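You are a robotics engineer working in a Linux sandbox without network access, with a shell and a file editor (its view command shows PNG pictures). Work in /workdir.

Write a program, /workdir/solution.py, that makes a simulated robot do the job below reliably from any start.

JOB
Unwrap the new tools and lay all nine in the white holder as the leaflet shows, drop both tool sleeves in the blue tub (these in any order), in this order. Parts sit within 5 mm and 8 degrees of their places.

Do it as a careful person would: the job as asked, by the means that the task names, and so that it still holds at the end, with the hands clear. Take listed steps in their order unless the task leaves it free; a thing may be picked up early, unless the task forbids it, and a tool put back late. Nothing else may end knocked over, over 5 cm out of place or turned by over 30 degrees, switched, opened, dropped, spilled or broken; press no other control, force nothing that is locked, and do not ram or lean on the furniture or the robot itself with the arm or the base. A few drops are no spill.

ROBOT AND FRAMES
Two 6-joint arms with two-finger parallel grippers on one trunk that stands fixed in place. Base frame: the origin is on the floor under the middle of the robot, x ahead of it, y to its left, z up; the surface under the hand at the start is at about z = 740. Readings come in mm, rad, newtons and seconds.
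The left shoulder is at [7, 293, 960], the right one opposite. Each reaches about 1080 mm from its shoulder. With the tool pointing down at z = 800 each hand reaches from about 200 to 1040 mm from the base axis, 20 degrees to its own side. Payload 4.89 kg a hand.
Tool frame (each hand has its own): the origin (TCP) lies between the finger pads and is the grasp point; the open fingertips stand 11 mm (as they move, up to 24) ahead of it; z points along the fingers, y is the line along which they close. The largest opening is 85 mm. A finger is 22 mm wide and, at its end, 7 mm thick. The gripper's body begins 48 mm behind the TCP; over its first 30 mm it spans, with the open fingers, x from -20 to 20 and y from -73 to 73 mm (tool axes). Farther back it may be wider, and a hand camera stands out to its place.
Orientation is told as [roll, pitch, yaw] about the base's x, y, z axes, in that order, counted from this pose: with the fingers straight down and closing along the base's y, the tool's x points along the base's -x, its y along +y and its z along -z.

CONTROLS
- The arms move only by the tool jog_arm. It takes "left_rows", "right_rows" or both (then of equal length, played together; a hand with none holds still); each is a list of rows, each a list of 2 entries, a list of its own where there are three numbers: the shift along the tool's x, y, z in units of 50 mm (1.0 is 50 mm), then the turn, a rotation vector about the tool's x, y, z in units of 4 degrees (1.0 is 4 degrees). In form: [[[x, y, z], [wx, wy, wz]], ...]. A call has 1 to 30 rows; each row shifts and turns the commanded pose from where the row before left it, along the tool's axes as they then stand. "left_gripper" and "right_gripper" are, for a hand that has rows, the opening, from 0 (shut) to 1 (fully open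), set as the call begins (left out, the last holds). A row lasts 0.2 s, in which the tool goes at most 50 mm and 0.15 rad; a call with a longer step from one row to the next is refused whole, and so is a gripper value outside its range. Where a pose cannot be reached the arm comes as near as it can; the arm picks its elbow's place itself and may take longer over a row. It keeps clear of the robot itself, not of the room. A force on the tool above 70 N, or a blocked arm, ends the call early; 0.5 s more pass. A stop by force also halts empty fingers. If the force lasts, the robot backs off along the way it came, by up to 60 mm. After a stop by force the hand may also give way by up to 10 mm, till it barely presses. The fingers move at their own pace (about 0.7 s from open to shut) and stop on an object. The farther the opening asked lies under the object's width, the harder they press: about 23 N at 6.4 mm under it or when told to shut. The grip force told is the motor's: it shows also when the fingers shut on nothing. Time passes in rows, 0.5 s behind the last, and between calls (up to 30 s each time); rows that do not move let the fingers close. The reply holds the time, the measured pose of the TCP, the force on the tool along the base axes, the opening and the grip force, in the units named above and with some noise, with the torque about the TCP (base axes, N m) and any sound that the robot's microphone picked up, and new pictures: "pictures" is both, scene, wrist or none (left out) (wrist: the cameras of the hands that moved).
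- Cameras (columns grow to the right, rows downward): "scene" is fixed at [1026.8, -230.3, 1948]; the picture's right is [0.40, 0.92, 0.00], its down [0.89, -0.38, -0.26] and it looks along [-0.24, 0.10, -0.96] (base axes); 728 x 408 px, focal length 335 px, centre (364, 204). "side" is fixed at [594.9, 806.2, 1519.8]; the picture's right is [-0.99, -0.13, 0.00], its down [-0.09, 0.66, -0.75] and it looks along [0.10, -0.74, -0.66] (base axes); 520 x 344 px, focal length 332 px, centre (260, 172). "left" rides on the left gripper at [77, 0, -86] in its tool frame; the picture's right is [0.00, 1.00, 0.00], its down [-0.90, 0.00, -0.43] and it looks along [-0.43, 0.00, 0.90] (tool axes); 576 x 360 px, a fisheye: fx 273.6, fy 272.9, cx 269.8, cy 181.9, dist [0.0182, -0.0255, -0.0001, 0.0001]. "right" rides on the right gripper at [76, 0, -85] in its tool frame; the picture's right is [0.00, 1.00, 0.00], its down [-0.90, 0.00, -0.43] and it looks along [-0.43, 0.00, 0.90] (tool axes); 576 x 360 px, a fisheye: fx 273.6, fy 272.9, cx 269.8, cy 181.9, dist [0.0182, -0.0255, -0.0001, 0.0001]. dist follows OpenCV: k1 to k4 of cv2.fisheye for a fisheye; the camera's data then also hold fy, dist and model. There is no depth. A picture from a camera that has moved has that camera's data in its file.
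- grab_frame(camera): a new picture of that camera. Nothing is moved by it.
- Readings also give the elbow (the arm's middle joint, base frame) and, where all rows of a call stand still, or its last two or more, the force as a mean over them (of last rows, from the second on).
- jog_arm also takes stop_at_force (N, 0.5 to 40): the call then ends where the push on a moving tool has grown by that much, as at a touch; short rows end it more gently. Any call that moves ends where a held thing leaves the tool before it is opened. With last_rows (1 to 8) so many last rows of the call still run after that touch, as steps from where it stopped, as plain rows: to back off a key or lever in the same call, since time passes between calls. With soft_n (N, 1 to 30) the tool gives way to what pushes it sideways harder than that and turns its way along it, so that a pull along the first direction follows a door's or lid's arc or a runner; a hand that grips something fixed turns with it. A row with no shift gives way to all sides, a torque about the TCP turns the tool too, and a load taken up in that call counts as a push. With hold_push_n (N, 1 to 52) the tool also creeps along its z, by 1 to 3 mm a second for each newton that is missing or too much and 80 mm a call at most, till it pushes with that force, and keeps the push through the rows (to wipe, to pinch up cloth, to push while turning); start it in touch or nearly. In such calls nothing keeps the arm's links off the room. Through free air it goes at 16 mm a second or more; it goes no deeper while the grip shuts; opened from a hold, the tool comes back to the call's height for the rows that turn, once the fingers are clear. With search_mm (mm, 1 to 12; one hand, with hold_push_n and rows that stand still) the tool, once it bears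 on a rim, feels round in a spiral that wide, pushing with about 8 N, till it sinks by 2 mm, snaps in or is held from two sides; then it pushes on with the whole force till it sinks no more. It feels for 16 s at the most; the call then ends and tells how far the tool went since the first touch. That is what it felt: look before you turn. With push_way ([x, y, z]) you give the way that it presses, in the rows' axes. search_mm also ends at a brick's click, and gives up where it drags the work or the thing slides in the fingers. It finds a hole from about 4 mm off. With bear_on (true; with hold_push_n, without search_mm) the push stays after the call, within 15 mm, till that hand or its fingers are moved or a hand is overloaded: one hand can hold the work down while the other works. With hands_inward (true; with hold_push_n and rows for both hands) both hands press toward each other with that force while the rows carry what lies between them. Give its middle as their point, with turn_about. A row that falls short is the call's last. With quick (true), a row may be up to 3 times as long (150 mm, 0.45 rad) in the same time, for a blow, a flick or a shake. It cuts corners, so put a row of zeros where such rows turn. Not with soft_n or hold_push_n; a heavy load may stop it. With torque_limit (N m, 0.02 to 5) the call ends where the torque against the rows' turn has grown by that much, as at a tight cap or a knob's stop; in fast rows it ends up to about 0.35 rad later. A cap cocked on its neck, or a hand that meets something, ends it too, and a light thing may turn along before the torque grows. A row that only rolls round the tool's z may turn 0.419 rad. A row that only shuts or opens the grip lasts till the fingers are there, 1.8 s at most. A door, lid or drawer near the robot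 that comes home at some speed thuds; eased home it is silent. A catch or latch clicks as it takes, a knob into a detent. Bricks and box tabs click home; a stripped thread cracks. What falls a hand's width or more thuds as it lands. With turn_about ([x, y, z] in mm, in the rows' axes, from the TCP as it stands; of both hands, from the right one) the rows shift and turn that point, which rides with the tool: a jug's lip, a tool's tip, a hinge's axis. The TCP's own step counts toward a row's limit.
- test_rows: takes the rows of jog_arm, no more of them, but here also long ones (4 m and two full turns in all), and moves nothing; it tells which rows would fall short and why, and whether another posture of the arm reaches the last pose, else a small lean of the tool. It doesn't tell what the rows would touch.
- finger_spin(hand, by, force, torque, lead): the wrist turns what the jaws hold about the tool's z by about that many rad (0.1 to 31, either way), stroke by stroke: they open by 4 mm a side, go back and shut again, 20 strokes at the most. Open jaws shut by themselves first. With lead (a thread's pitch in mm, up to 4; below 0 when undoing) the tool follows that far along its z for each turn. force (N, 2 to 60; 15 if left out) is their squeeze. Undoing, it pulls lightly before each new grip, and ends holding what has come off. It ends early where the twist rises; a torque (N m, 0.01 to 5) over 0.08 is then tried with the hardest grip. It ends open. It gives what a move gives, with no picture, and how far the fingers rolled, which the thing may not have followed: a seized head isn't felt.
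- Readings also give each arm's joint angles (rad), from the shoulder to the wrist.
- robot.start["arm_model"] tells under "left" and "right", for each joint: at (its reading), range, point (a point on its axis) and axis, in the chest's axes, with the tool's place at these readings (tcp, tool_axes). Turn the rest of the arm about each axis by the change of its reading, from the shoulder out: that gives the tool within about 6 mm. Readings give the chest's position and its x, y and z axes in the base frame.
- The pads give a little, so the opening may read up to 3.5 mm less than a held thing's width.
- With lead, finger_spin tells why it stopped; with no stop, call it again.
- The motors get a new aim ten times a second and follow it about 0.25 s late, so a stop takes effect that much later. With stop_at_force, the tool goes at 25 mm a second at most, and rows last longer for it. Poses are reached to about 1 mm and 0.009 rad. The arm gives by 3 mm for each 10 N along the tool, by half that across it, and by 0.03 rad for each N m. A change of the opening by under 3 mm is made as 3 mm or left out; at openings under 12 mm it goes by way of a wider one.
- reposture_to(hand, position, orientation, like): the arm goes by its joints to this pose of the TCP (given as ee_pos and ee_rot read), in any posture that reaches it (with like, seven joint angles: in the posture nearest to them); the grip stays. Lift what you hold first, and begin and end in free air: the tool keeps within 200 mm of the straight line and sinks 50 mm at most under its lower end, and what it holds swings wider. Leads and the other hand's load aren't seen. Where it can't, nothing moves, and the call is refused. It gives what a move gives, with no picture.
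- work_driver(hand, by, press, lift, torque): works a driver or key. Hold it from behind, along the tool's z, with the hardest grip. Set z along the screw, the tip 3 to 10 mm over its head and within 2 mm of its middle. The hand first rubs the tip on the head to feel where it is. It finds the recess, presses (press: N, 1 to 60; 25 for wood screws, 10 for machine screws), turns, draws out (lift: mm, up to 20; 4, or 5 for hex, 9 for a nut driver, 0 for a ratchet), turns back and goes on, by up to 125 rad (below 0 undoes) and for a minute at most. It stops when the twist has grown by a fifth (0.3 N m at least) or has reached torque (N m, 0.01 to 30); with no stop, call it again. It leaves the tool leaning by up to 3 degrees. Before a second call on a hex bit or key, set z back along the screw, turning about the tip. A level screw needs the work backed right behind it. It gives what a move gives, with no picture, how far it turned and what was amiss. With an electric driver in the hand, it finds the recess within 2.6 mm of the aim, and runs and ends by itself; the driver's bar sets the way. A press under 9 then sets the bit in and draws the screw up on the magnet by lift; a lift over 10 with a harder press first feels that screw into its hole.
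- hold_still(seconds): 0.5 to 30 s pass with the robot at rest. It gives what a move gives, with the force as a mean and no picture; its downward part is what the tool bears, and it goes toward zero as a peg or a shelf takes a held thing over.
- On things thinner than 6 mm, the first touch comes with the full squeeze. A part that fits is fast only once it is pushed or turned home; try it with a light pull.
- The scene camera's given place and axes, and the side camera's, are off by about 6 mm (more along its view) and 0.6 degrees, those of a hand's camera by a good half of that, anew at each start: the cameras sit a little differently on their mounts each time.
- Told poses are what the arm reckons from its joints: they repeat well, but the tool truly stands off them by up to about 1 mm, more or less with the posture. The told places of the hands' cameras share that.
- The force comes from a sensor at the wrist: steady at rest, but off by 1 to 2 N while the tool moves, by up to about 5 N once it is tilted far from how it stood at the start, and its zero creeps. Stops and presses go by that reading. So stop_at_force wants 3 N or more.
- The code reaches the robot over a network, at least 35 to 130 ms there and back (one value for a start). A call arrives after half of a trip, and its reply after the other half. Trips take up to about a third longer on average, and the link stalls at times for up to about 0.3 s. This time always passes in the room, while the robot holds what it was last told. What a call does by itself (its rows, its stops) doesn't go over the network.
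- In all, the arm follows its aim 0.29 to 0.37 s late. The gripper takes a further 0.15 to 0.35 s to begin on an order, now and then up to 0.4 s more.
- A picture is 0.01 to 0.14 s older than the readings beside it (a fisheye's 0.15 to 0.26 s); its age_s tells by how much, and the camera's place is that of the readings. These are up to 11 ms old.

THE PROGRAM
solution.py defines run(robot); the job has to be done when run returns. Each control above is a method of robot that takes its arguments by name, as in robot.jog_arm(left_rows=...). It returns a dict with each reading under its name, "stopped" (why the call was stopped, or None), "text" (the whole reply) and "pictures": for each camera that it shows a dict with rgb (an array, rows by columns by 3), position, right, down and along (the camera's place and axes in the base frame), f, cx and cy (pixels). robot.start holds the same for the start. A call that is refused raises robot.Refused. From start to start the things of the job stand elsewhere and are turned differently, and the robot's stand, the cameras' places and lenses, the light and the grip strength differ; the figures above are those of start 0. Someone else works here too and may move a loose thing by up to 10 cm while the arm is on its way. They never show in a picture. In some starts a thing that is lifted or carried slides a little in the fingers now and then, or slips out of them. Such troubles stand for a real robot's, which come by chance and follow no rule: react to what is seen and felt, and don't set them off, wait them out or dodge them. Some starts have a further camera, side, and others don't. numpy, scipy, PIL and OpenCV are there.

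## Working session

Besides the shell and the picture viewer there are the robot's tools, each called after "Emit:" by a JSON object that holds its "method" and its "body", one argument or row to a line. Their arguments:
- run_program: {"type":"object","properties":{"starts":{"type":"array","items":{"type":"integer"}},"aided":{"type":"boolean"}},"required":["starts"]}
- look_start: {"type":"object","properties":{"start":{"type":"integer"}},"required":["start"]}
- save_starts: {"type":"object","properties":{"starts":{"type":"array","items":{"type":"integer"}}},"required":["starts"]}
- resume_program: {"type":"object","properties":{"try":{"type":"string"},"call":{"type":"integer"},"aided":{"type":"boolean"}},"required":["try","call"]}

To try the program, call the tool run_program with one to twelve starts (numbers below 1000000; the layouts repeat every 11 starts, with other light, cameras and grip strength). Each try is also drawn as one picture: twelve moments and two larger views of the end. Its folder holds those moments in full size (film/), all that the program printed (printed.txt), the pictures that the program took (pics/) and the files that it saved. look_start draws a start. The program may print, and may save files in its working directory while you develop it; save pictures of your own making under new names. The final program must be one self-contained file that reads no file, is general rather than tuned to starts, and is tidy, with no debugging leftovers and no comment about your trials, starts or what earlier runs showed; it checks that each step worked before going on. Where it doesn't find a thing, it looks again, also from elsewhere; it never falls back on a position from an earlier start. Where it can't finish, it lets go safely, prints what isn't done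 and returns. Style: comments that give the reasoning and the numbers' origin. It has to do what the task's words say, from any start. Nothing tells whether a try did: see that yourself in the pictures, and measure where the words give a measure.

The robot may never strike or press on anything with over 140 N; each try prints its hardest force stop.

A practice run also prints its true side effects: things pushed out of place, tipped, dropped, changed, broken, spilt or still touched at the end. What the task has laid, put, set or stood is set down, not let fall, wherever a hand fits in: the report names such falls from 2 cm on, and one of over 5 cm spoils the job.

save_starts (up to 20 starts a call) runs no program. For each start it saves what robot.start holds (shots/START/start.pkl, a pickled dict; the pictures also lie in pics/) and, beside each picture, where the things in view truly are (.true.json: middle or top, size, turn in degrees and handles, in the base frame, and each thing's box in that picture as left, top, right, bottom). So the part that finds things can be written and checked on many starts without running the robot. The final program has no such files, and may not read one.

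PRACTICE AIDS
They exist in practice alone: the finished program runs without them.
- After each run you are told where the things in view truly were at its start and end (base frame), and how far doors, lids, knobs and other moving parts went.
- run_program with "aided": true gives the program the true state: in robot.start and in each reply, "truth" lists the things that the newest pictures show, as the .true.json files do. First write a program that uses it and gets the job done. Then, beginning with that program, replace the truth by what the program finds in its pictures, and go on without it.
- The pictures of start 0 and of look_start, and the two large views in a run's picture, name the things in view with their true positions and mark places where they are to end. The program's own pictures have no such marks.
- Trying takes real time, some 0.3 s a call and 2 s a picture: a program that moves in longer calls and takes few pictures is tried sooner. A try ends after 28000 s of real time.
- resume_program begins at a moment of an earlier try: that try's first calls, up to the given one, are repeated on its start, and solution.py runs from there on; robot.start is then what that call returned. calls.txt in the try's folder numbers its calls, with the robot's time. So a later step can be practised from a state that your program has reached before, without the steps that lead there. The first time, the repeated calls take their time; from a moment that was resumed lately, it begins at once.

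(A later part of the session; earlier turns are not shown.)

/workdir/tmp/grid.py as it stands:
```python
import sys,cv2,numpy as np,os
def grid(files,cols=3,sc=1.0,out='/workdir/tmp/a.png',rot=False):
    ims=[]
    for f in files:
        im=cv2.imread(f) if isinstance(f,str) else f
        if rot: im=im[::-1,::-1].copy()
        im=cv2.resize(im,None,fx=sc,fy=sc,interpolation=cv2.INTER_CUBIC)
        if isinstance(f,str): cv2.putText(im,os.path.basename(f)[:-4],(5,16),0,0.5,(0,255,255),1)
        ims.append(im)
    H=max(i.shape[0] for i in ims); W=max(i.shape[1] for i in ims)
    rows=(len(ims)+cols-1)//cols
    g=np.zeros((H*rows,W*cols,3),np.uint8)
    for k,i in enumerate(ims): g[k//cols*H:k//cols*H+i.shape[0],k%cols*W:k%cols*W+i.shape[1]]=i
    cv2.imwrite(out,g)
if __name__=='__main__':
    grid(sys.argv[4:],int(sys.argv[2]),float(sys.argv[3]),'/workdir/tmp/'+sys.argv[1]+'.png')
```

View /workdir/tmp/a.png

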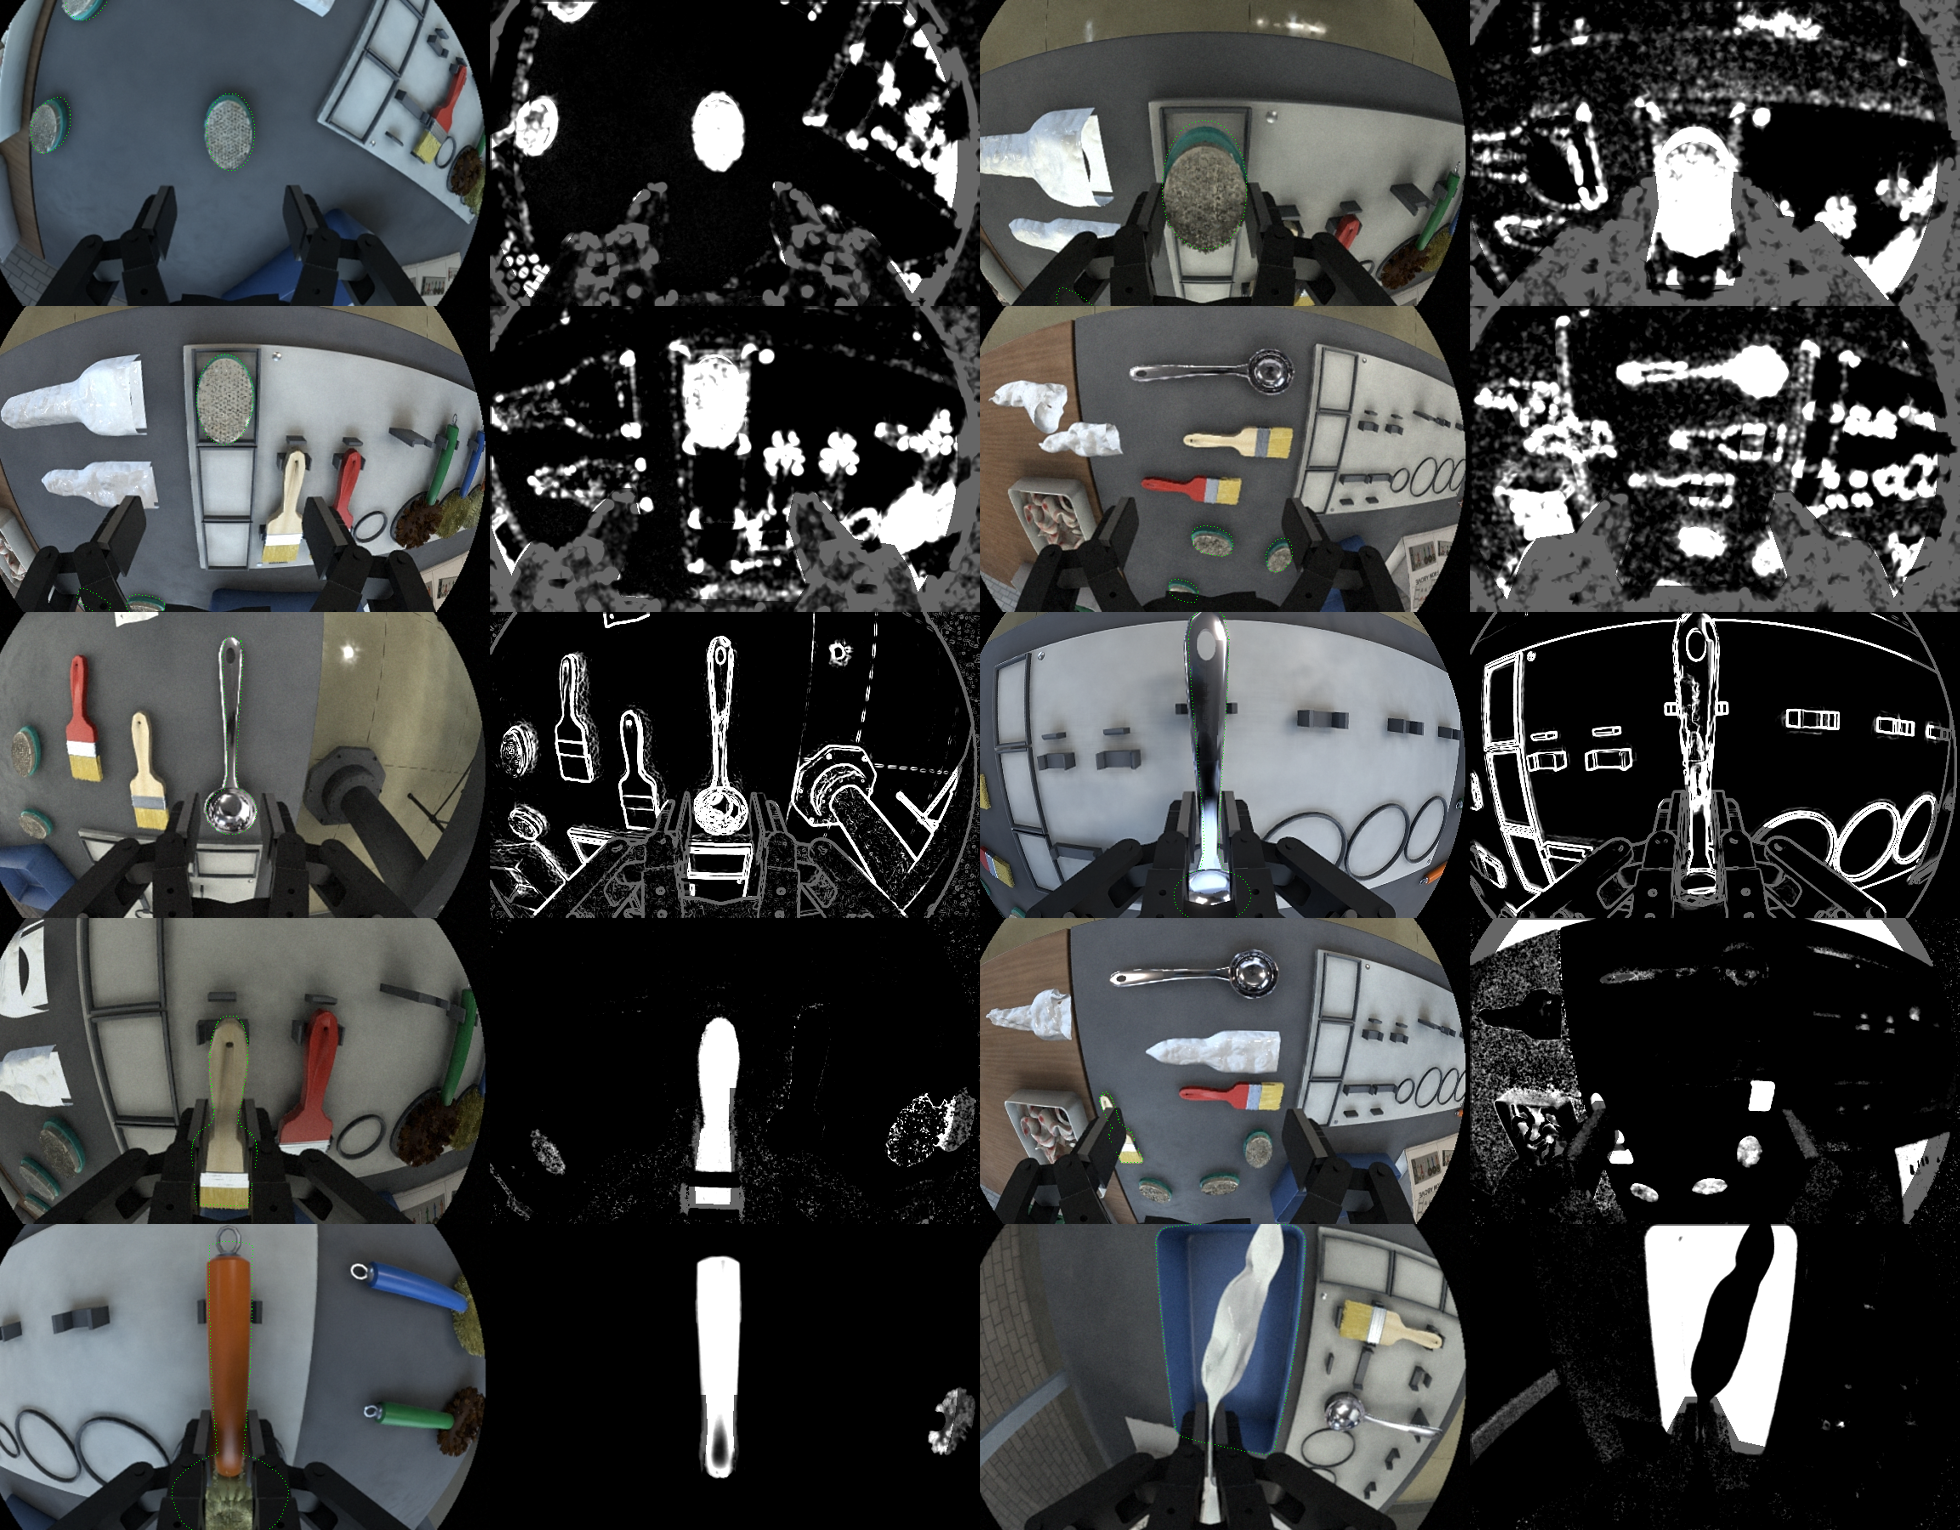

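```bash
cd /workdir; ls -la . src dev tmp runs; cat src/10_core.py src/20_view.py
```

```text
.:
total 56
drwxr-xr-x  9 agent agent  4096 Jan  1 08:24 .
drwxr-xr-x 22 root  root   4096 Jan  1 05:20 ..
drwxr-xr-x  2 agent agent  4096 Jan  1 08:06 dev
drwxr-xr-x  2 agent agent  4096 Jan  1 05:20 pics
drwxr-xr-x 41 agent agent  4096 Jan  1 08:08 runs
drwxr-xr-x 28 agent agent  4096 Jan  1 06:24 shots
-rw-r--r--  1 agent agent 11001 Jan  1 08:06 solution.py
drwxr-xr-x  2 agent agent  4096 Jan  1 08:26 src
drwxr-xr-x  3 agent agent  4096 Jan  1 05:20 start0
drwxr-xr-x  2 agent agent  4096 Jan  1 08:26 tmp

dev:
total 56
drwxr-xr-x 2 agent agent 4096 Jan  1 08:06 .
drwxr-xr-x 9 agent agent 4096 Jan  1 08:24 ..
-rw-r--r-- 1 agent agent 3276 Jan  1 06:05 aid.py
-rw-r--r-- 1 agent agent 2182 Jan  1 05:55 base.py
-rw-r--r-- 1 agent agent  798 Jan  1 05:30 e1.py
-rw-r--r-- 1 agent agent 1256 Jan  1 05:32 e2.py
-rw-r--r-- 1 agent agent 1813 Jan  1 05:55 e3.py
-rw-r--r-- 1 agent agent 1105 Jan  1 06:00 e4.py
-rw-r--r-- 1 agent agent 4017 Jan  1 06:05 e5.py
-rw-r--r-- 1 agent agent 2436 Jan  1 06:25 e6.py
-rw-r--r-- 1 agent agent 4514 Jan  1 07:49 e7.py
-rw-r--r-- 1 agent agent 5543 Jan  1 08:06 e8.py

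runs:
total 164
drwxr-xr-x 41 agent agent 4096 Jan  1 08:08 .
drwxr-xr-x  9 agent agent 4096 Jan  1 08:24 ..
drwxr-xr-x  3 agent agent 4096 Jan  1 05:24 002_start1
drwxr-xr-x  4 agent agent 4096 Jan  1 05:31 003_start0
drwxr-xr-x  4 agent agent 4096 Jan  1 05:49 004_start0
drwxr-xr-x  4 agent agent 4096 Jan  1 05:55 005_start0
drwxr-xr-x  4 agent agent 4096 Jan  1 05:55 005_start3
drwxr-xr-x  4 agent agent 4096 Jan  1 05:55 005_start5
drwxr-xr-x  4 agent agent 4096 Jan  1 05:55 005_start8
drwxr-xr-x  4 agent agent 4096 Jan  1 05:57 006_start0
drwxr-xr-x  4 agent agent 4096 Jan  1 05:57 006_start5
drwxr-xr-x  4 agent agent 4096 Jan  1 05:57 006_start8
drwxr-xr-x  4 agent agent 4096 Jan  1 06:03 007_start1
drwxr-xr-x  4 agent agent 4096 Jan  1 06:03 007_start3
drwxr-xr-x  4 agent agent 4096 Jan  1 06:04 007_start8
drwxr-xr-x  4 agent agent 4096 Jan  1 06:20 008_start0
drwxr-xr-x  4 agent agent 4096 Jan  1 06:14 008_start1
drwxr-xr-x  4 agent agent 4096 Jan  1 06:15 008_start3
drwxr-xr-x  4 agent agent 4096 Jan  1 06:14 008_start6
drwxr-xr-x  4 agent agent 4096 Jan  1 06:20 008_start7
drwxr-xr-x  4 agent agent 4096 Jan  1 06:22 008_start9
drwxr-xr-x  4 agent agent 4096 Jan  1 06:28 010_start20
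drwxr-xr-x  4 agent agent 4096 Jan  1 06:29 010_start31
drwxr-xr-x  4 agent agent 4096 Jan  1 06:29 010_start42
drwxr-xr-x  4 agent agent 4096 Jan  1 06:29 010_start53
drwxr-xr-x  4 agent agent 4096 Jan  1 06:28 010_start64
drwxr-xr-x  4 agent agent 4096 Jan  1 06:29 010_start9
drwxr-xr-x  4 agent agent 4096 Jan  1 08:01 011_start20
drwxr-xr-x  4 agent agent 4096 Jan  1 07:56 011_start31
drwxr-xr-x  4 agent agent 4096 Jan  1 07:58 011_start42
drwxr-xr-x  4 agent agent 4096 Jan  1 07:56 011_start53
drwxr-xr-x  4 agent agent 4096 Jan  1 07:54 011_start64
drwxr-xr-x  4 agent agent 4096 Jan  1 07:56 011_start75
drwxr-xr-x  4 agent agent 4096 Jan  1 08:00 011_start9
drwxr-xr-x  4 agent agent 4096 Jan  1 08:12 012_start20
drwxr-xr-x  4 agent agent 4096 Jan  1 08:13 012_start31
drwxr-xr-x  4 agent agent 4096 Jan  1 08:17 012_start42
drwxr-xr-x  4 agent agent 4096 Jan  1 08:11 012_start53
drwxr-xr-x  4 agent agent 4096 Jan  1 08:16 012_start64
drwxr-xr-x  4 agent agent 4096 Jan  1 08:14 012_start75
drwxr-xr-x  4 agent agent 4096 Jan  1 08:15 012_start9

src:
total 40
drwxr-xr-x 2 agent agent 4096 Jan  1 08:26 .
drwxr-xr-x 9 agent agent 4096 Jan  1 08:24 ..
-rw-r--r-- 1 agent agent 3337 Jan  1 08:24 10_core.py
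-rw-r--r-- 1 agent agent 5209 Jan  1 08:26 20_view.py
-rw-r--r-- 1 agent agent 6329 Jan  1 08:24 30_holder.py
-rw-r--r-- 1 agent agent 9825 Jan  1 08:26 40_parts.py

tmp:
total 14740
drwxr-xr-x 2 agent agent    4096 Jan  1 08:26 .
drwxr-xr-x 9 agent agent    4096 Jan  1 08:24 ..
-rw-r--r-- 1 agent agent 3891056 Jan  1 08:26 a.png
-rw-r--r-- 1 agent agent 1220940 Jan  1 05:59 b.png
-rw-r--r-- 1 agent agent 4444509 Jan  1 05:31 c.png
-rw-r--r-- 1 agent agent     578 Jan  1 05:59 cal.pkl
-rw-r--r-- 1 agent agent    4387 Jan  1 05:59 cal.py
-rw-r--r-- 1 agent agent    1109 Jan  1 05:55 geo.py
-rw-r--r-- 1 agent agent     795 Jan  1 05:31 grid.py
-rw-r--r-- 1 agent agent 2637092 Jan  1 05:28 m0.png
-rw-r--r-- 1 agent agent 2831486 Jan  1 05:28 m1.png
-rw-r--r-- 1 agent agent     603 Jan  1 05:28 mont.py
-rw-r--r-- 1 agent agent    1941 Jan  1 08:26 off.py
-rw-r--r-- 1 agent agent    4007 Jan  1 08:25 prep.pkl
-rw-r--r-- 1 agent agent     609 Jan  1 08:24 prep.py
-rw-r--r-- 1 agent agent     370 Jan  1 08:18 show.py
-rw-r--r-- 1 agent agent    1317 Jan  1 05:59 v1.py
-rw-r--r-- 1 agent agent     622 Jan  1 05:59 v2.py
"""Unwrap two tools, lay nine tools in the white holder, then drop both sleeves in the blue tub.

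Everything is found with the two wrist cameras. The holder is screwed down, so it doubles as a
calibration target for them. Each part is found by its colour and outline, looked at again just
before the grip, measured in the hand, set down by touch and measured once more in its place.

Lengths are in mm and angles in degrees. A pose is [x, y, z, roll, pitch, yaw] in the base frame.
"""
import math
from dataclasses import dataclass

import cv2
import numpy as np
from scipy.ndimage import map_coordinates
from scipy.optimize import least_squares
from scipy.spatial.transform import Rotation

# ----------------------------------------------------------------------------------------------
# Geometry
# ----------------------------------------------------------------------------------------------

DOWN = np.diag([-1.0, 1.0, -1.0])  # the tool's axes at roll = pitch = yaw = 0
UP = np.array([0.0, 0.0, 1.0])


def pose(position, yaw=0.0, pitch=0.0, roll=0.0):
    return np.array([*position, roll, pitch, yaw], float)


def axes(p):
    return Rotation.from_euler('xyz', p[3:], degrees=True).as_matrix()


def apply(p, points):
    """Points given in the frame of pose p, in the base frame."""
    return np.asarray(points, float) @ axes(p).T + p[:3]


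def local(p, points):
    return (np.asarray(points, float) - p[:3]) @ axes(p)


def from_axes(position, matrix, yaw_near):
    """The pose with these axes, its yaw counted on from yaw_near without a jump of 360."""
    roll, pitch, yaw = Rotation.from_matrix(matrix).as_euler('xyz', degrees=True)
    return pose(position, yaw_near + wrap(yaw - yaw_near), pitch, roll)


def raised(p, height):
    return p + [0, 0, height, 0, 0, 0]


def wrap(angle, period=360.0):
    return (angle + period / 2) % period - period / 2


def heading(yaw):
    return np.array([math.cos(math.radians(yaw)), math.sin(math.radians(yaw)), 0.0])


def bearing(vector):
    return math.degrees(math.atan2(vector[1], vector[0]))


def apart(a, b):
    """Distance as seen from above."""
    return math.hypot(a[0] - b[0], a[1] - b[1])


def ramp(value, zero, one):
    return np.clip((value - zero) / (one - zero), 0, 1)


def blur(image, sigma):
    return cv2.GaussianBlur(image, (0, 0), sigma)


def block(xs, ys, zs):
    return np.array([(x, y, z) for x in xs for y in ys for z in zs], float)


def fingertip(opening):
    """How far the fingertips stand ahead of the TCP. They swing on 57 mm links, which gives the
    stated 11 mm when open and just under 25 mm when shut."""
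    return math.sqrt(57.15 ** 2 - (opening / 2 - 4.9) ** 2) - 32.04


def gripper_blocks(opening):
    """The gripper as convex blocks in the tool frame: pad, finger and links of each side, palm."""
    tip, half = fingertip(opening), opening / 2
    blocks = [block((-20, 20), (-40, 40), (-100, -60))]
    for s in (-1, 1):
        root = block((-11, 11), (s * half, s * (half + 15)), [tip - 38])
        knuckle = block((-12, 12), (s * half, s * (half + 31)), (tip - 46, tip - 60))
        blocks += [np.vstack([block((-11, 11), (s * half, s * (half + 7)), [tip]), root]),
                   np.vstack([root, knuckle]),
                   np.vstack([knuckle, block((-20, 20), (s * 5, s * 60), [-85])])]
    return blocks


# ----------------------------------------------------------------------------------------------
# Pictures
# ----------------------------------------------------------------------------------------------

# Hue and saturation of the coloured things once the holder's plate is taken as white, and how far
# the hue may stray: about half of the way to the next colour in the room.
COLOURS = {'red': (32, 0.8, 11), 'orange': (52, 1.1, 12), 'cream': (71, 0.17, 9),
           'yellow': (78, 0.5, 14), 'bristle': (70, 0.3, 30), 'green': (165, 0.58, 22),
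           'teal': (-150, 0.36, 20), 'blue': (-109, 0.8, 20), 'tub': (-109, 0.42, 18)}


class View:
    """One wrist picture with its camera, corrected by `fix` (3 shifts, 3 turns, camera axes)."""

    def __init__(self, picture, tool, opening, fix, white):
        self.picture, self.tool = picture, tool
        self.rgb = blur(picture['rgb'].astype(np.float32), 0.6) / white.astype(np.float32)
        self.grey = self.rgb.mean(2)
        self.maps = {}
        self.correct(fix)
        # Usable are the pixels inside the lens's circle that the gripper doesn't cover.
        free = np.zeros(self.grey.shape, np.uint8)
        centre = (round(picture['cx']), round(picture['cy']))
        cv2.circle(free, centre, round(1.03 * picture['f']), 1, -1)
        for corners in gripper_blocks(opening):
            pixels = self.project(apply(tool, corners @ DOWN))
            cv2.fillConvexPoly(free, cv2.convexHull(pixels.round().astype(np.int32)), 0)
        self.free = cv2.erode(free, np.ones((5, 5), np.uint8), borderValue=0).astype(np.float32)

    def correct(self, fix):
        told = np.stack([self.picture[k] for k in ('right', 'down', 'along')], 1)
        told = Rotation.from_matrix(told).as_matrix()  # the told axes are rounded
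        self.origin = self.picture['position'] + told @ fix[:3]
        self.axes = told @ Rotation.from_rotvec(fix[3:], degrees=True).as_matrix()

    def project(self, points):
        """Pixels (column, row) of base-frame points, by OpenCV's fisheye model."""
        c = self.picture
        x, y, z = np.moveaxis((points - self.origin) @ self.axes, -1, 0)
        radius = np.hypot(x, y) + 1e-9
        angle = np.arctan2(radius, z)
        # Beyond 1.3 rad, well outside the picture, the polynomial would fold back.
        bend = np.polyval([*c['dist'][::-1], 1], np.minimum(angle, 1.3) ** 2)
        scale = angle * bend / radius
        return np.stack([c['cx'] + c['f'] * x * scale, c['cy'] + c['fy'] * y * scale], -1)

    def sample(self, image, pixels):
        return map_coordinates(image, [pixels[..., 1], pixels[..., 0]], order=1, mode='nearest')

    def strength(self, name):
        """How much each pixel looks like a colour or material, from 0 to 1."""
        if name not in self.maps:
            if name in COLOURS:
                self.maps[name] = self.colour(*COLOURS[name])
            else:
                self.maps[name] = getattr(self, name)()
        return self.maps[name]

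    def colour(self, hue, saturation, tolerance):
        red, green, blue = np.moveaxis(self.rgb / (self.grey + 8)[..., None], -1, 0)
        a, b = 0.866 * (red - green), (red + green) / 2 - blue
        c, s, _ = heading(hue)
        along, across = a * c + b * s, abs(b * c - a * s)
        allowed = 0.03 + np.maximum(along, 0) * math.tan(math.radians(tolerance))
        match = ramp(along / saturation, 0.2, 0.8) * ramp(across / allowed, 1.3, 0.7)
        return match.astype(np.float32)

    def slopes(self):
        level = np.log(self.grey + 15)
        return (cv2.Sobel(level, cv2.CV_32F, 1, 0) / 8, cv2.Sobel(level, cv2.CV_32F, 0, 1) / 8)

    def steel(self):
        """Polished steel has no colour of its own, but is bordered and crossed by hard edges."""
        return ramp(np.hypot(*self.slopes()), 0.03, 0.09)

    def scrub(self):
        """A vegetable brush: a teal base, or bristle tips that are speckled in every direction
        (unlike the holder's walls, which change in one direction only)."""
        x, y = self.slopes()
        xx, xy, yy = blur(x * x, 2), blur(x * y, 2), blur(y * y, 2)
        weakest = np.sqrt(np.maximum((xx + yy) / 2 - np.hypot((xx - yy) / 2, xy), 0))
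        return np.maximum(ramp(weakest, 0.008, 0.024), self.strength('teal'))

    def overhead(self, image, points):
        """A picture's values at a grid of base-frame points, and where they are really seen."""
        pixels = self.project(points).astype(np.float32)
        seen = cv2.remap(self.free, pixels, None, cv2.INTER_LINEAR) > 0.99
        return cv2.remap(image, pixels, None, cv2.INTER_LINEAR), seen

    def profiles(self, image, pixels, normals, offsets):
        """The image along short lines through pixels, and whether each line is wholly seen."""
        lines = pixels[:, None] + normals[:, None] * offsets[..., None]
        return self.sample(image, lines), self.sample(self.free, lines).min(1) > 0.99


def grid(frame, xs, ys, step):
    """Base-frame points of a level grid over the ranges xs, ys of a frame; rows run along x."""
    x, y = np.meshgrid(np.arange(*xs, step), np.arange(*ys, step), indexing='ij')
    return apply(frame, np.stack([x, y, 0 * x], -1))
```

```bash
cd /workdir; cat src/30_holder.py src/40_parts.py; cat tmp/off.py
```

```text
# ----------------------------------------------------------------------------------------------
# The holder. Its frame lies in the middle of the plate's top face, x ahead and y to the left.
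# Its sizes were measured in close pictures.
# ----------------------------------------------------------------------------------------------

PLATE = (136.0, 279.0)  # half length, half width
PLATE_THICKNESS = 10.0
RINGS = [(65.2, 224.2, 45.0), (65.2, 128.2, 45.0), (65.2, 32.3, 45.0), (69.2, -53.6, 24.5)]
POCKET_WALL_Y, POCKET_DIVIDER_X = -217.3, 44.5
WALL_HEIGHT = 7.0  # of rings and pockets


def holder_marks():
    """Points on the holder's dark walls (ridges) and on the plate's edge, with their normals."""
    marks = []
    middle = WALL_HEIGHT / 2  # a wall's outline is centred on this height from any side
    for x, y, radius in RINGS:
        for angle in range(0, 360, 10 if radius > 30 else 20):
            c, s, _ = heading(angle)
            if abs(s) < 0.88:  # where two rings meet they can't be told apart
                marks.append((x + radius * c, y + radius * s, middle, c, s, 0, True))
    for x in (-115, -100, -85, -70, -25, -10, 10, 25, 100, 110, 120):
        marks.append((x, POCKET_WALL_Y, middle, 0, 1, 0, True))
    for s in (-1, 1):
        marks += [(s * POCKET_DIVIDER_X, y, middle, 1, 0, 0, True) for y in (-234, -244, -254)]
        marks += [(s * PLATE[0], y, 0, s, 0, 0, False) for y in range(-180, 251, 20)]
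    marks += [(x, PLATE[1], 0, 0, 1, 0, False) for x in range(-110, 111, 20)]
    marks = np.array(marks, float)
    return marks[:, :3], marks[:, 3:6], marks[:, 6] > 0


def search_holder(views, height):
    """The holder's rough pose and a score up to 1, by matching a drawing of it from above."""
    step = 4.0
    points = grid(pose((0, 0, height)), (250, 1250), (-750, 850), step)

    def contrast(image):  # keeps walls and edges, drops the lighting
        return np.tanh((blur(image, 1.0) - blur(image, 4.0)) / 0.12)

    total, count = 0, 0
    for view in views:
        grey, seen = view.overhead(view.grey, points)
        seen = cv2.erode(seen.astype(np.float32), np.ones((7, 7)))
        total, count = total + contrast(np.log(grey + 5)) * seen, count + seen
    scene = (total / np.maximum(count, 1)).astype(np.float32)

    sheet = grid(pose((0, 0, 0)), (-200, 201), (-340, 341), step)
    best = (None, 0.0)
    for yaw in np.arange(-15, 15.1, 1.5):
        x, y, _ = np.moveaxis(local(pose((0, 0, 0), yaw), sheet), -1, 0)
        wall = np.min([abs(np.hypot(x - cx, y - cy) - r) for cx, cy, r in RINGS]
                      + [abs(y - POCKET_WALL_Y)], 0)
        drawing = ((abs(x) < PLATE[0]) & (abs(y) < PLATE[1])) * ramp(wall, 0, 5)
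        match = cv2.matchTemplate(scene, contrast(drawing.astype(np.float32)), cv2.TM_CCORR_NORMED)
        _, score, _, (column, row) = cv2.minMaxLoc(match)
        if score > best[1]:
            centre = points[row + sheet.shape[0] // 2, column + sheet.shape[1] // 2]
            best = (pose(centre, yaw), score)
    return best


def measure_marks(view, holder, slack):
    """Finds the holder's marks within `slack` mm of where they should be in a view. Returns their
    indices, the pixels found and the picture directions along which they were measured."""
    points, normals, ridge = holder_marks()
    points, normals = apply(holder, points), normals @ axes(holder).T
    pixels = view.project(points)
    tangent = view.project(points + np.cross(normals, UP)) - pixels
    across = tangent[:, ::-1] * [1, -1] / (np.linalg.norm(tangent, axis=1)[:, None] + 1e-9)
    scale = ((view.project(points + normals) - pixels) * across).sum(1)
    across *= np.sign(scale)[:, None]
    wall = 4 * view.picture['f'] / np.linalg.norm(points - view.origin, axis=1)
    reach = slack * abs(scale) + wall + 2
    along = np.linspace(-1, 1, 61)
    grey, seen = view.profiles(view.grey + 1, pixels, across, reach[:, None] * along)
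    first, last = grey[:, :5].mean(1)[:, None], grey[:, -5:].mean(1)[:, None]

    # A wall is a dark band between two stretches of equally bright plate.
    shade = grey / (first + (last - first) * (along + 1) / 2)
    dark = ramp(shade, 0.82, 0.62)
    wall_at = (dark * along).sum(1) / (dark.sum(1) + 1e-9)
    is_wall = (shade.min(1) < 0.7) & (abs(np.log(first / last)[:, 0]) < 0.35)
    # An edge is a step down to the table; only edges whose side face is hidden are sharp.
    bright = ramp((grey - last) / np.maximum(first - last, 1), 0.3, 0.7)
    edge_at = bright.mean(1) * 2 - 1
    is_edge = (last < 0.7 * first)[:, 0] & (((points - view.origin) * normals).sum(1) > 5)

    found = np.flatnonzero(seen & np.where(ridge, is_wall, is_edge))
    pixels = pixels + across * (np.where(ridge, wall_at, edge_at) * reach)[:, None]
    return found, pixels[found], across[found]


def fit_holder(views, holder, fix, slacks):
    """Fits the holder's place and the camera's correction together; views with the hand turned
    tell the two apart. Returns both and the number of marks that agree within a pixel."""
    points = holder_marks()[0]
    spread = np.array([4, 4, 6, 0.5, 0.5, 0.5])  # how far a wrist camera sits off, as stated
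    state = np.r_[holder[[0, 1, 5]], fix]

    def unpack(state):
        for view in views:
            view.correct(state[3:])
        return pose((state[0], state[1], holder[2]), state[2])

    for slack in slacks:
        found = [measure_marks(view, unpack(state), slack) for view in views]

        def misses(state):
            marks = apply(unpack(state), points)
            return np.concatenate([((view.project(marks[i]) - pixels) * across).sum(1)
                                   for view, (i, pixels, across) in zip(views, found)]
                                  + [0.5 * state[3:] / spread])

        state = least_squares(misses, state, loss='soft_l1', f_scale=0.5, max_nfev=12).x
    return unpack(state), state[3:], int((abs(misses(state)[:-6]) < 1).sum())


def plate_colour(views, holder):
    """The camera's colour cast, from the bare strip down the middle of the white plate."""
    strip = grid(holder, (-40, 11), (-80, 260), 10.0)
    colours = [rgb[seen] for rgb, seen in (view.overhead(view.rgb, strip) for view in views)]
    colours = np.vstack(colours) + 1
    return np.median(colours / colours.mean(1, keepdims=True), 0)


# ----------------------------------------------------------------------------------------------
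# The parts. A part's frame lies in the middle of its box, with x from the handle to the head.
# Shapes were measured in close pictures; each is a list of (look, corners of a convex piece).
# ----------------------------------------------------------------------------------------------

def oval(x, z, length, width, count=24):
    angle = np.linspace(0, 2 * math.pi, count, endpoint=False)
    return np.stack([x + length * np.cos(angle), width * np.sin(angle), z + 0 * angle], 1)


def loft(look, sections):
    return [(look, np.vstack(pair)) for pair in zip(sections, sections[1:])]


def flat(look, thickness, sections):
    """A flat bar through sections given as (x, half width, height of the middle)."""
    return loft(look, [block([x], (-y, y), (z - thickness / 2, z + thickness / 2))
                       for x, y, z in sections])


def pot_brush(colour):
    handle = [oval(0, x, radius, radius, 16)[:, ::-1] for x, radius in
              ((-88, 9.3), (-60, 9.3), (-30, 9.2), (0, 8.3), (20, 7.4), (25, 5))]
    head = np.vstack([oval(62.5, -12, 34, 34), oval(62.5, 0, 40, 40), oval(62.5, 12, 34, 34)])
    return loft(colour, handle) + [('bristle', head)]


def basting_brush(colour):
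    handle = ((-72.5, 3), (-69, 6.5), (-62, 8.8), (-52, 9.5), (-35, 8.2), (-20, 6.8), (-10, 6.8),
              (-4, 10), (2, 17), (9, 20.6), (26, 21))
    return (flat(colour, 11, [(x, y, 0) for x, y in handle])
            + flat(None, 12, ((26, 21.5, 0), (44, 21.5, 0)))
            + flat('yellow', 9, ((44, 21, 0), (74, 21, 0))))


def ladle():
    handle = ((-108.5, 3, 17.5), (-103, 7.8, 17.5), (-90, 10, 17), (-60, 8.5, 14.5),
              (-30, 6.4, 10.5), (0, 5, 6), (30, 4.5, 0.5), (49, 7.8, -3))
    bowl = [oval(75.5, z, radius, radius) for z, radius in ((-2, 28.3), (-11, 23), (-19, 10))]
    return flat('steel', 3, handle) + [('steel', np.vstack(bowl))]


def vegetable_brush():
    return [('scrub', np.vstack([oval(0, -11, 38.5, 24), oval(0, -1, 38.5, 24),
                                 oval(0, 12, 36, 22)]))]


def tub_shape():
    def rim(z, length, width):
        return np.vstack([oval(0, z, 14, 14, 12) + corner
                          for corner in block((14 - length, length - 14),
                                              (14 - width, width - 14), [0])])
    # Cut into short pieces, since a fisheye bends long edges.
    cuts = np.linspace(-121, 121, 7)
    outer = np.vstack([rim(37.5, 135, 70), rim(-37.5, 131, 66)])
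    ends = [outer[outer[:, 0] * side > 0] for side in (-1, 1)]
    middle = [np.vstack([block([x], (-70, 70), [37.5]), block([x], (-66, 66), [-37.5])])
              for x in cuts]
    return loft('tub', [ends[0], *middle, ends[1]])


@dataclass
class Kind:
    shape: list
    size: tuple       # length, width, height
    rest: tuple       # height of its middle over the table, and its pitch, as it lies there
    period: int       # the turn after which it looks the same
    grip: tuple = ()  # where the fingertips end (x, z)
    width: float = 0  # what the fingers read there
    opening: float = 0


KINDS = {
    **{c: Kind(pot_brush(c), (205, 80, 33), (14, -4), 360, (0, -11), 18, 42)
       for c in ('orange', 'blue', 'green')},
    **{c: Kind(basting_brush(c), (147, 43, 12), (6, 0), 360, (-18, -4.5), 19.7, 36)
       for c in ('red', 'cream')},
    'ladle': Kind(ladle(), (212, 56, 40), (6, -13), 360, (-6, -3.5), 11, 34),
    'vegetable': Kind(vegetable_brush(), (77, 48, 24), (12, 0), 180, (0, -3.5), 46.4, 62),
    'tub': Kind(tub_shape(), (270, 140, 75), (37.5, 0), 180),
}


def search(views, kind, area, step=2.0):
    """Rough poses of a kind of part, best first, as (score, pose). `area` is a grid at the height
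    of the part's middle. A pose scores by its look inside the outline and not just outside."""
    looks = list(dict.fromkeys(look for look, _ in kind.shape if look))
    scenes = []
    for look in looks:
        total, count = 0, 0
        for view in views:
            values, seen = view.overhead(view.strength(look), area)
            total, count = total + values * seen, count + seen
        scenes.append((total / np.maximum(count, 1)).astype(np.float32))
    half = math.ceil((math.hypot(*kind.size[:2]) / 2 + 12) / step)
    frame_yaw = bearing(area[1, 0] - area[0, 0])
    disc = cv2.getStructuringElement(cv2.MORPH_ELLIPSE, (3, 3))
    yaws = np.arange(0, kind.period, 5)
    scores = []
    for yaw in yaws:
        turned = pose((0, 0, 0), yaw - frame_yaw, kind.rest[1])
        matches = []
        for look, scene in zip(looks, scenes):
            inside = np.zeros((2 * half + 1,) * 2, np.uint8)
            for corners in (corners for own, corners in kind.shape if own == look):
                cells = (apply(turned, corners)[:, 1::-1] / step + half) * 16
                cv2.fillConvexPoly(inside, cv2.convexHull(cells.astype(np.int32)), 1, shift=4)
            around = cv2.dilate(inside, disc, iterations=5) - cv2.dilate(inside, disc, iterations=2)
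            kernel = (inside / inside.sum() - around / around.sum()).astype(np.float32)
            matches.append(np.maximum(cv2.filter2D(scene, -1, kernel, borderType=0), 0))
        scores.append(matches[0] * (0.6 + 0.4 * matches[-1] if len(looks) > 1 else 1))
    best, turn = np.max(scores, 0), np.argmax(scores, 0)
    found = []
    while len(found) < 8 and best.max() > 0.25:
        row, column = np.unravel_index(best.argmax(), best.shape)
        found.append((float(best.max()),
                      pose(area[row, column], yaws[turn[row, column]], kind.rest[1])))
        cv2.circle(best, (int(column), int(row)), round(0.8 * kind.size[1] / step), 0, -1)
    return found


def outline(view, kind, at):
    """Points every 4 pixels along a part's outline in a view: where they lie on the part, their
    outward directions in the picture and the look inside them."""
    hulls, cover = [], np.zeros(view.grey.shape, np.uint8)
    for look, corners in kind.shape:
        pixels = view.project(apply(at, corners)).astype(np.float32)
        order = cv2.convexHull(pixels, returnPoints=False)[:, 0]
        hulls.append((look, corners[order], pixels[order]))
        cv2.fillConvexPoly(cover, (pixels[order] * 16).astype(np.int32), 1, shift=4)
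    points, normals, looks = [], [], []
    for look, corners, pixels in hulls:
        sides = np.roll(pixels, -1, 0) - pixels
        lengths = np.linalg.norm(sides, axis=1) + 1e-6
        ends = np.cumsum(lengths)
        marks = np.arange(1, ends[-1], 4.0)
        i = np.searchsorted(ends, marks)
        share = (1 - (ends[i] - marks) / lengths[i])[:, None]
        outward = (sides[:, ::-1] * [1, -1] / lengths[:, None])[i]
        beyond = pixels[i] + share * sides[i] + 2.5 * outward
        keep = (view.sample(cover.astype(np.float32), beyond) < 0.5) & (look is not None)
        points.append((corners[i] + share * (np.roll(corners, -1, 0) - corners)[i])[keep])
        normals.append(outward[keep])
        looks += [look] * keep.sum()
    return np.vstack(points), np.vstack(normals), np.array(looks)


def measure_outline(view, kind, at, slack):
    """Looks for the part's edge within `slack` mm of each outline point. Returns the points, the
    pixels and directions of the edges found, and how many points were in sight at all."""
    points, normals, looks = outline(view, kind, at)
    pixels = view.project(apply(at, points))
    reach = max(2.0, slack * view.picture['f'] / np.linalg.norm(at[:3] - view.origin))
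    offsets = np.arange(-reach - 3, reach + 3.1, 0.5)
    shift, found, in_sight = np.zeros(len(points)), np.zeros(len(points), bool), 0
    step = np.r_[-np.ones(5), 0, np.ones(5)] / 5
    for look in set(looks) - {'bristle'}:  # a pot brush's head is too ragged to measure
        i = np.flatnonzero(looks == look)
        values, seen = view.profiles(view.strength(look), pixels[i], normals[i], offsets[None])
        fall = np.array([np.convolve(row, step, 'valid') for row in values])
        where = offsets[5:-5]
        best = (fall * (1 - 0.3 * abs(where) / reach)).argmax(1).clip(1, len(where) - 2)
        before, peak, after = (fall[np.arange(len(i)), best + k] for k in (-1, 0, 1))
        curve = np.minimum(before - 2 * peak + after, -1e-3)
        shift[i] = where[best] + 0.25 * np.clip((before - after) / curve, -2, 2)
        found[i] = seen & (peak > 0.25)
        in_sight += seen.sum()
    return points[found], (pixels + normals * shift[:, None])[found], normals[found], in_sight


def fit(views, kind, guess, spread, slack):
    """Fits a part's outline to the views. `spread` tells how far it may be off the guess: along,
    across, up, in roll, pitch and yaw. Returns the pose, the share of the outline in sight that
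    agrees within 1.5 pixels, and the number of agreeing points."""
    level = axes(pose((0, 0, 0), guess[5]))
    state, spread = np.zeros(6), np.array(spread, float)

    def unpack(state):
        change = state * spread
        return guess + np.r_[level @ change[:3], change[3:]]

    for limit in (slack, slack, slack / 2, min(slack, 2.5), min(slack, 2.0)):
        found = [measure_outline(view, kind, unpack(state), limit) for view in views]

        def misses(state):
            at = unpack(state)
            return np.concatenate([((view.project(apply(at, points)) - pixels) * normals).sum(1)
                                   for view, (points, pixels, normals, _) in zip(views, found)]
                                  + [state] * 4)

        loss = 'soft_l1' if limit > 2.5 else 'cauchy'
        state = least_squares(misses, state, loss=loss, f_scale=1.0, max_nfev=10).x
    agree = int((abs(misses(state)[:-24]) < 1.5).sum())
    return unpack(state), agree / max(1, sum(f[3] for f in found)), agree
import sys,pickle,glob,time,json,numpy as np,cv2
sys.path.insert(0,'/workdir/tmp')
from grid import grid as montage
src=''.join(open(f).read() for f in sorted(glob.glob('/workdir/src/[0-9]*.py')))
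exec(compile(src,'sol','exec'))
def L(r): return pickle.load(open(f'/workdir/runs/{r}/data.pkl','rb'))
def toolof(d): return from_axes(d['pos'],d['R']@DOWN,0)
def mk(d,fix=np.zeros(6),white=np.ones(3)): return View(d['pic'],toolof(d),d['w'],np.array(fix),np.array(white))
def startviews(s):
    d=pickle.load(open(f'/workdir/shots/{s}/start.pkl','rb'))
    T=json.load(open(f'/workdir/shots/{s}/pics/000_scene.true.json'))['things']
    sl=np.array(min(t['centre'] for t in T if t['name']=='tool sleeve')[:2]); H=np.round((sl-[613,-505])/50)*50+[705,-63]
    return [View(d['pictures'][h],np.r_[d[h+'_ee_pos'],np.degrees(d[h+'_ee_rot'])],85,np.zeros(6),np.ones(3)) for h in('left','right')],H
def bgr(v): return v.picture['rgb'][...,::-1].copy()
import os
np.set_printoptions(suppress=True,linewidth=200)
CAL=pickle.load(open('/workdir/tmp/prep.pkl','rb'))
RUNS=sorted({k[0] for k in CAL})
def views(r,pred=lambda d:True):
    for i,d in enumerate(L(r)):
        d['i']=i; d['run']=r; d.setdefault('tag','')
        if pred(d):
            hp,fix,w=CAL[r,d['hand']]; d['H']=hp; yield d,mk(d,fix,w)
KEY={'orange':'orange','blue':'blue-h','green':'green-h','ladle':'ladle','red':'red b','cream':'cream','vegetable':'teal','tub':'blue tub'}
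def truths(d,k):
    out=[]
    for t in d['truth']:
        if KEY[k] in t['name']: out.append(pose(t['centre'],t['yaw'],-t['tilt']))
    return out
def draw(v,kind,at,im=None,col=(0,255,0)):
    im=bgr(v) if im is None else im
    P,N,lk=outline(v,kind,at)
    for x,y in v.project(apply(at,P)).round().astype(int):
        if 0<=x<im.shape[1] and 0<=y<im.shape[0]: im[y,x]=col
    return im
def mapim(v,name): return cv2.cvtColor((v.strength(name)*(0.4+0.6*v.free)*255).astype('u1'),cv2.COLOR_GRAY2BGR)
```

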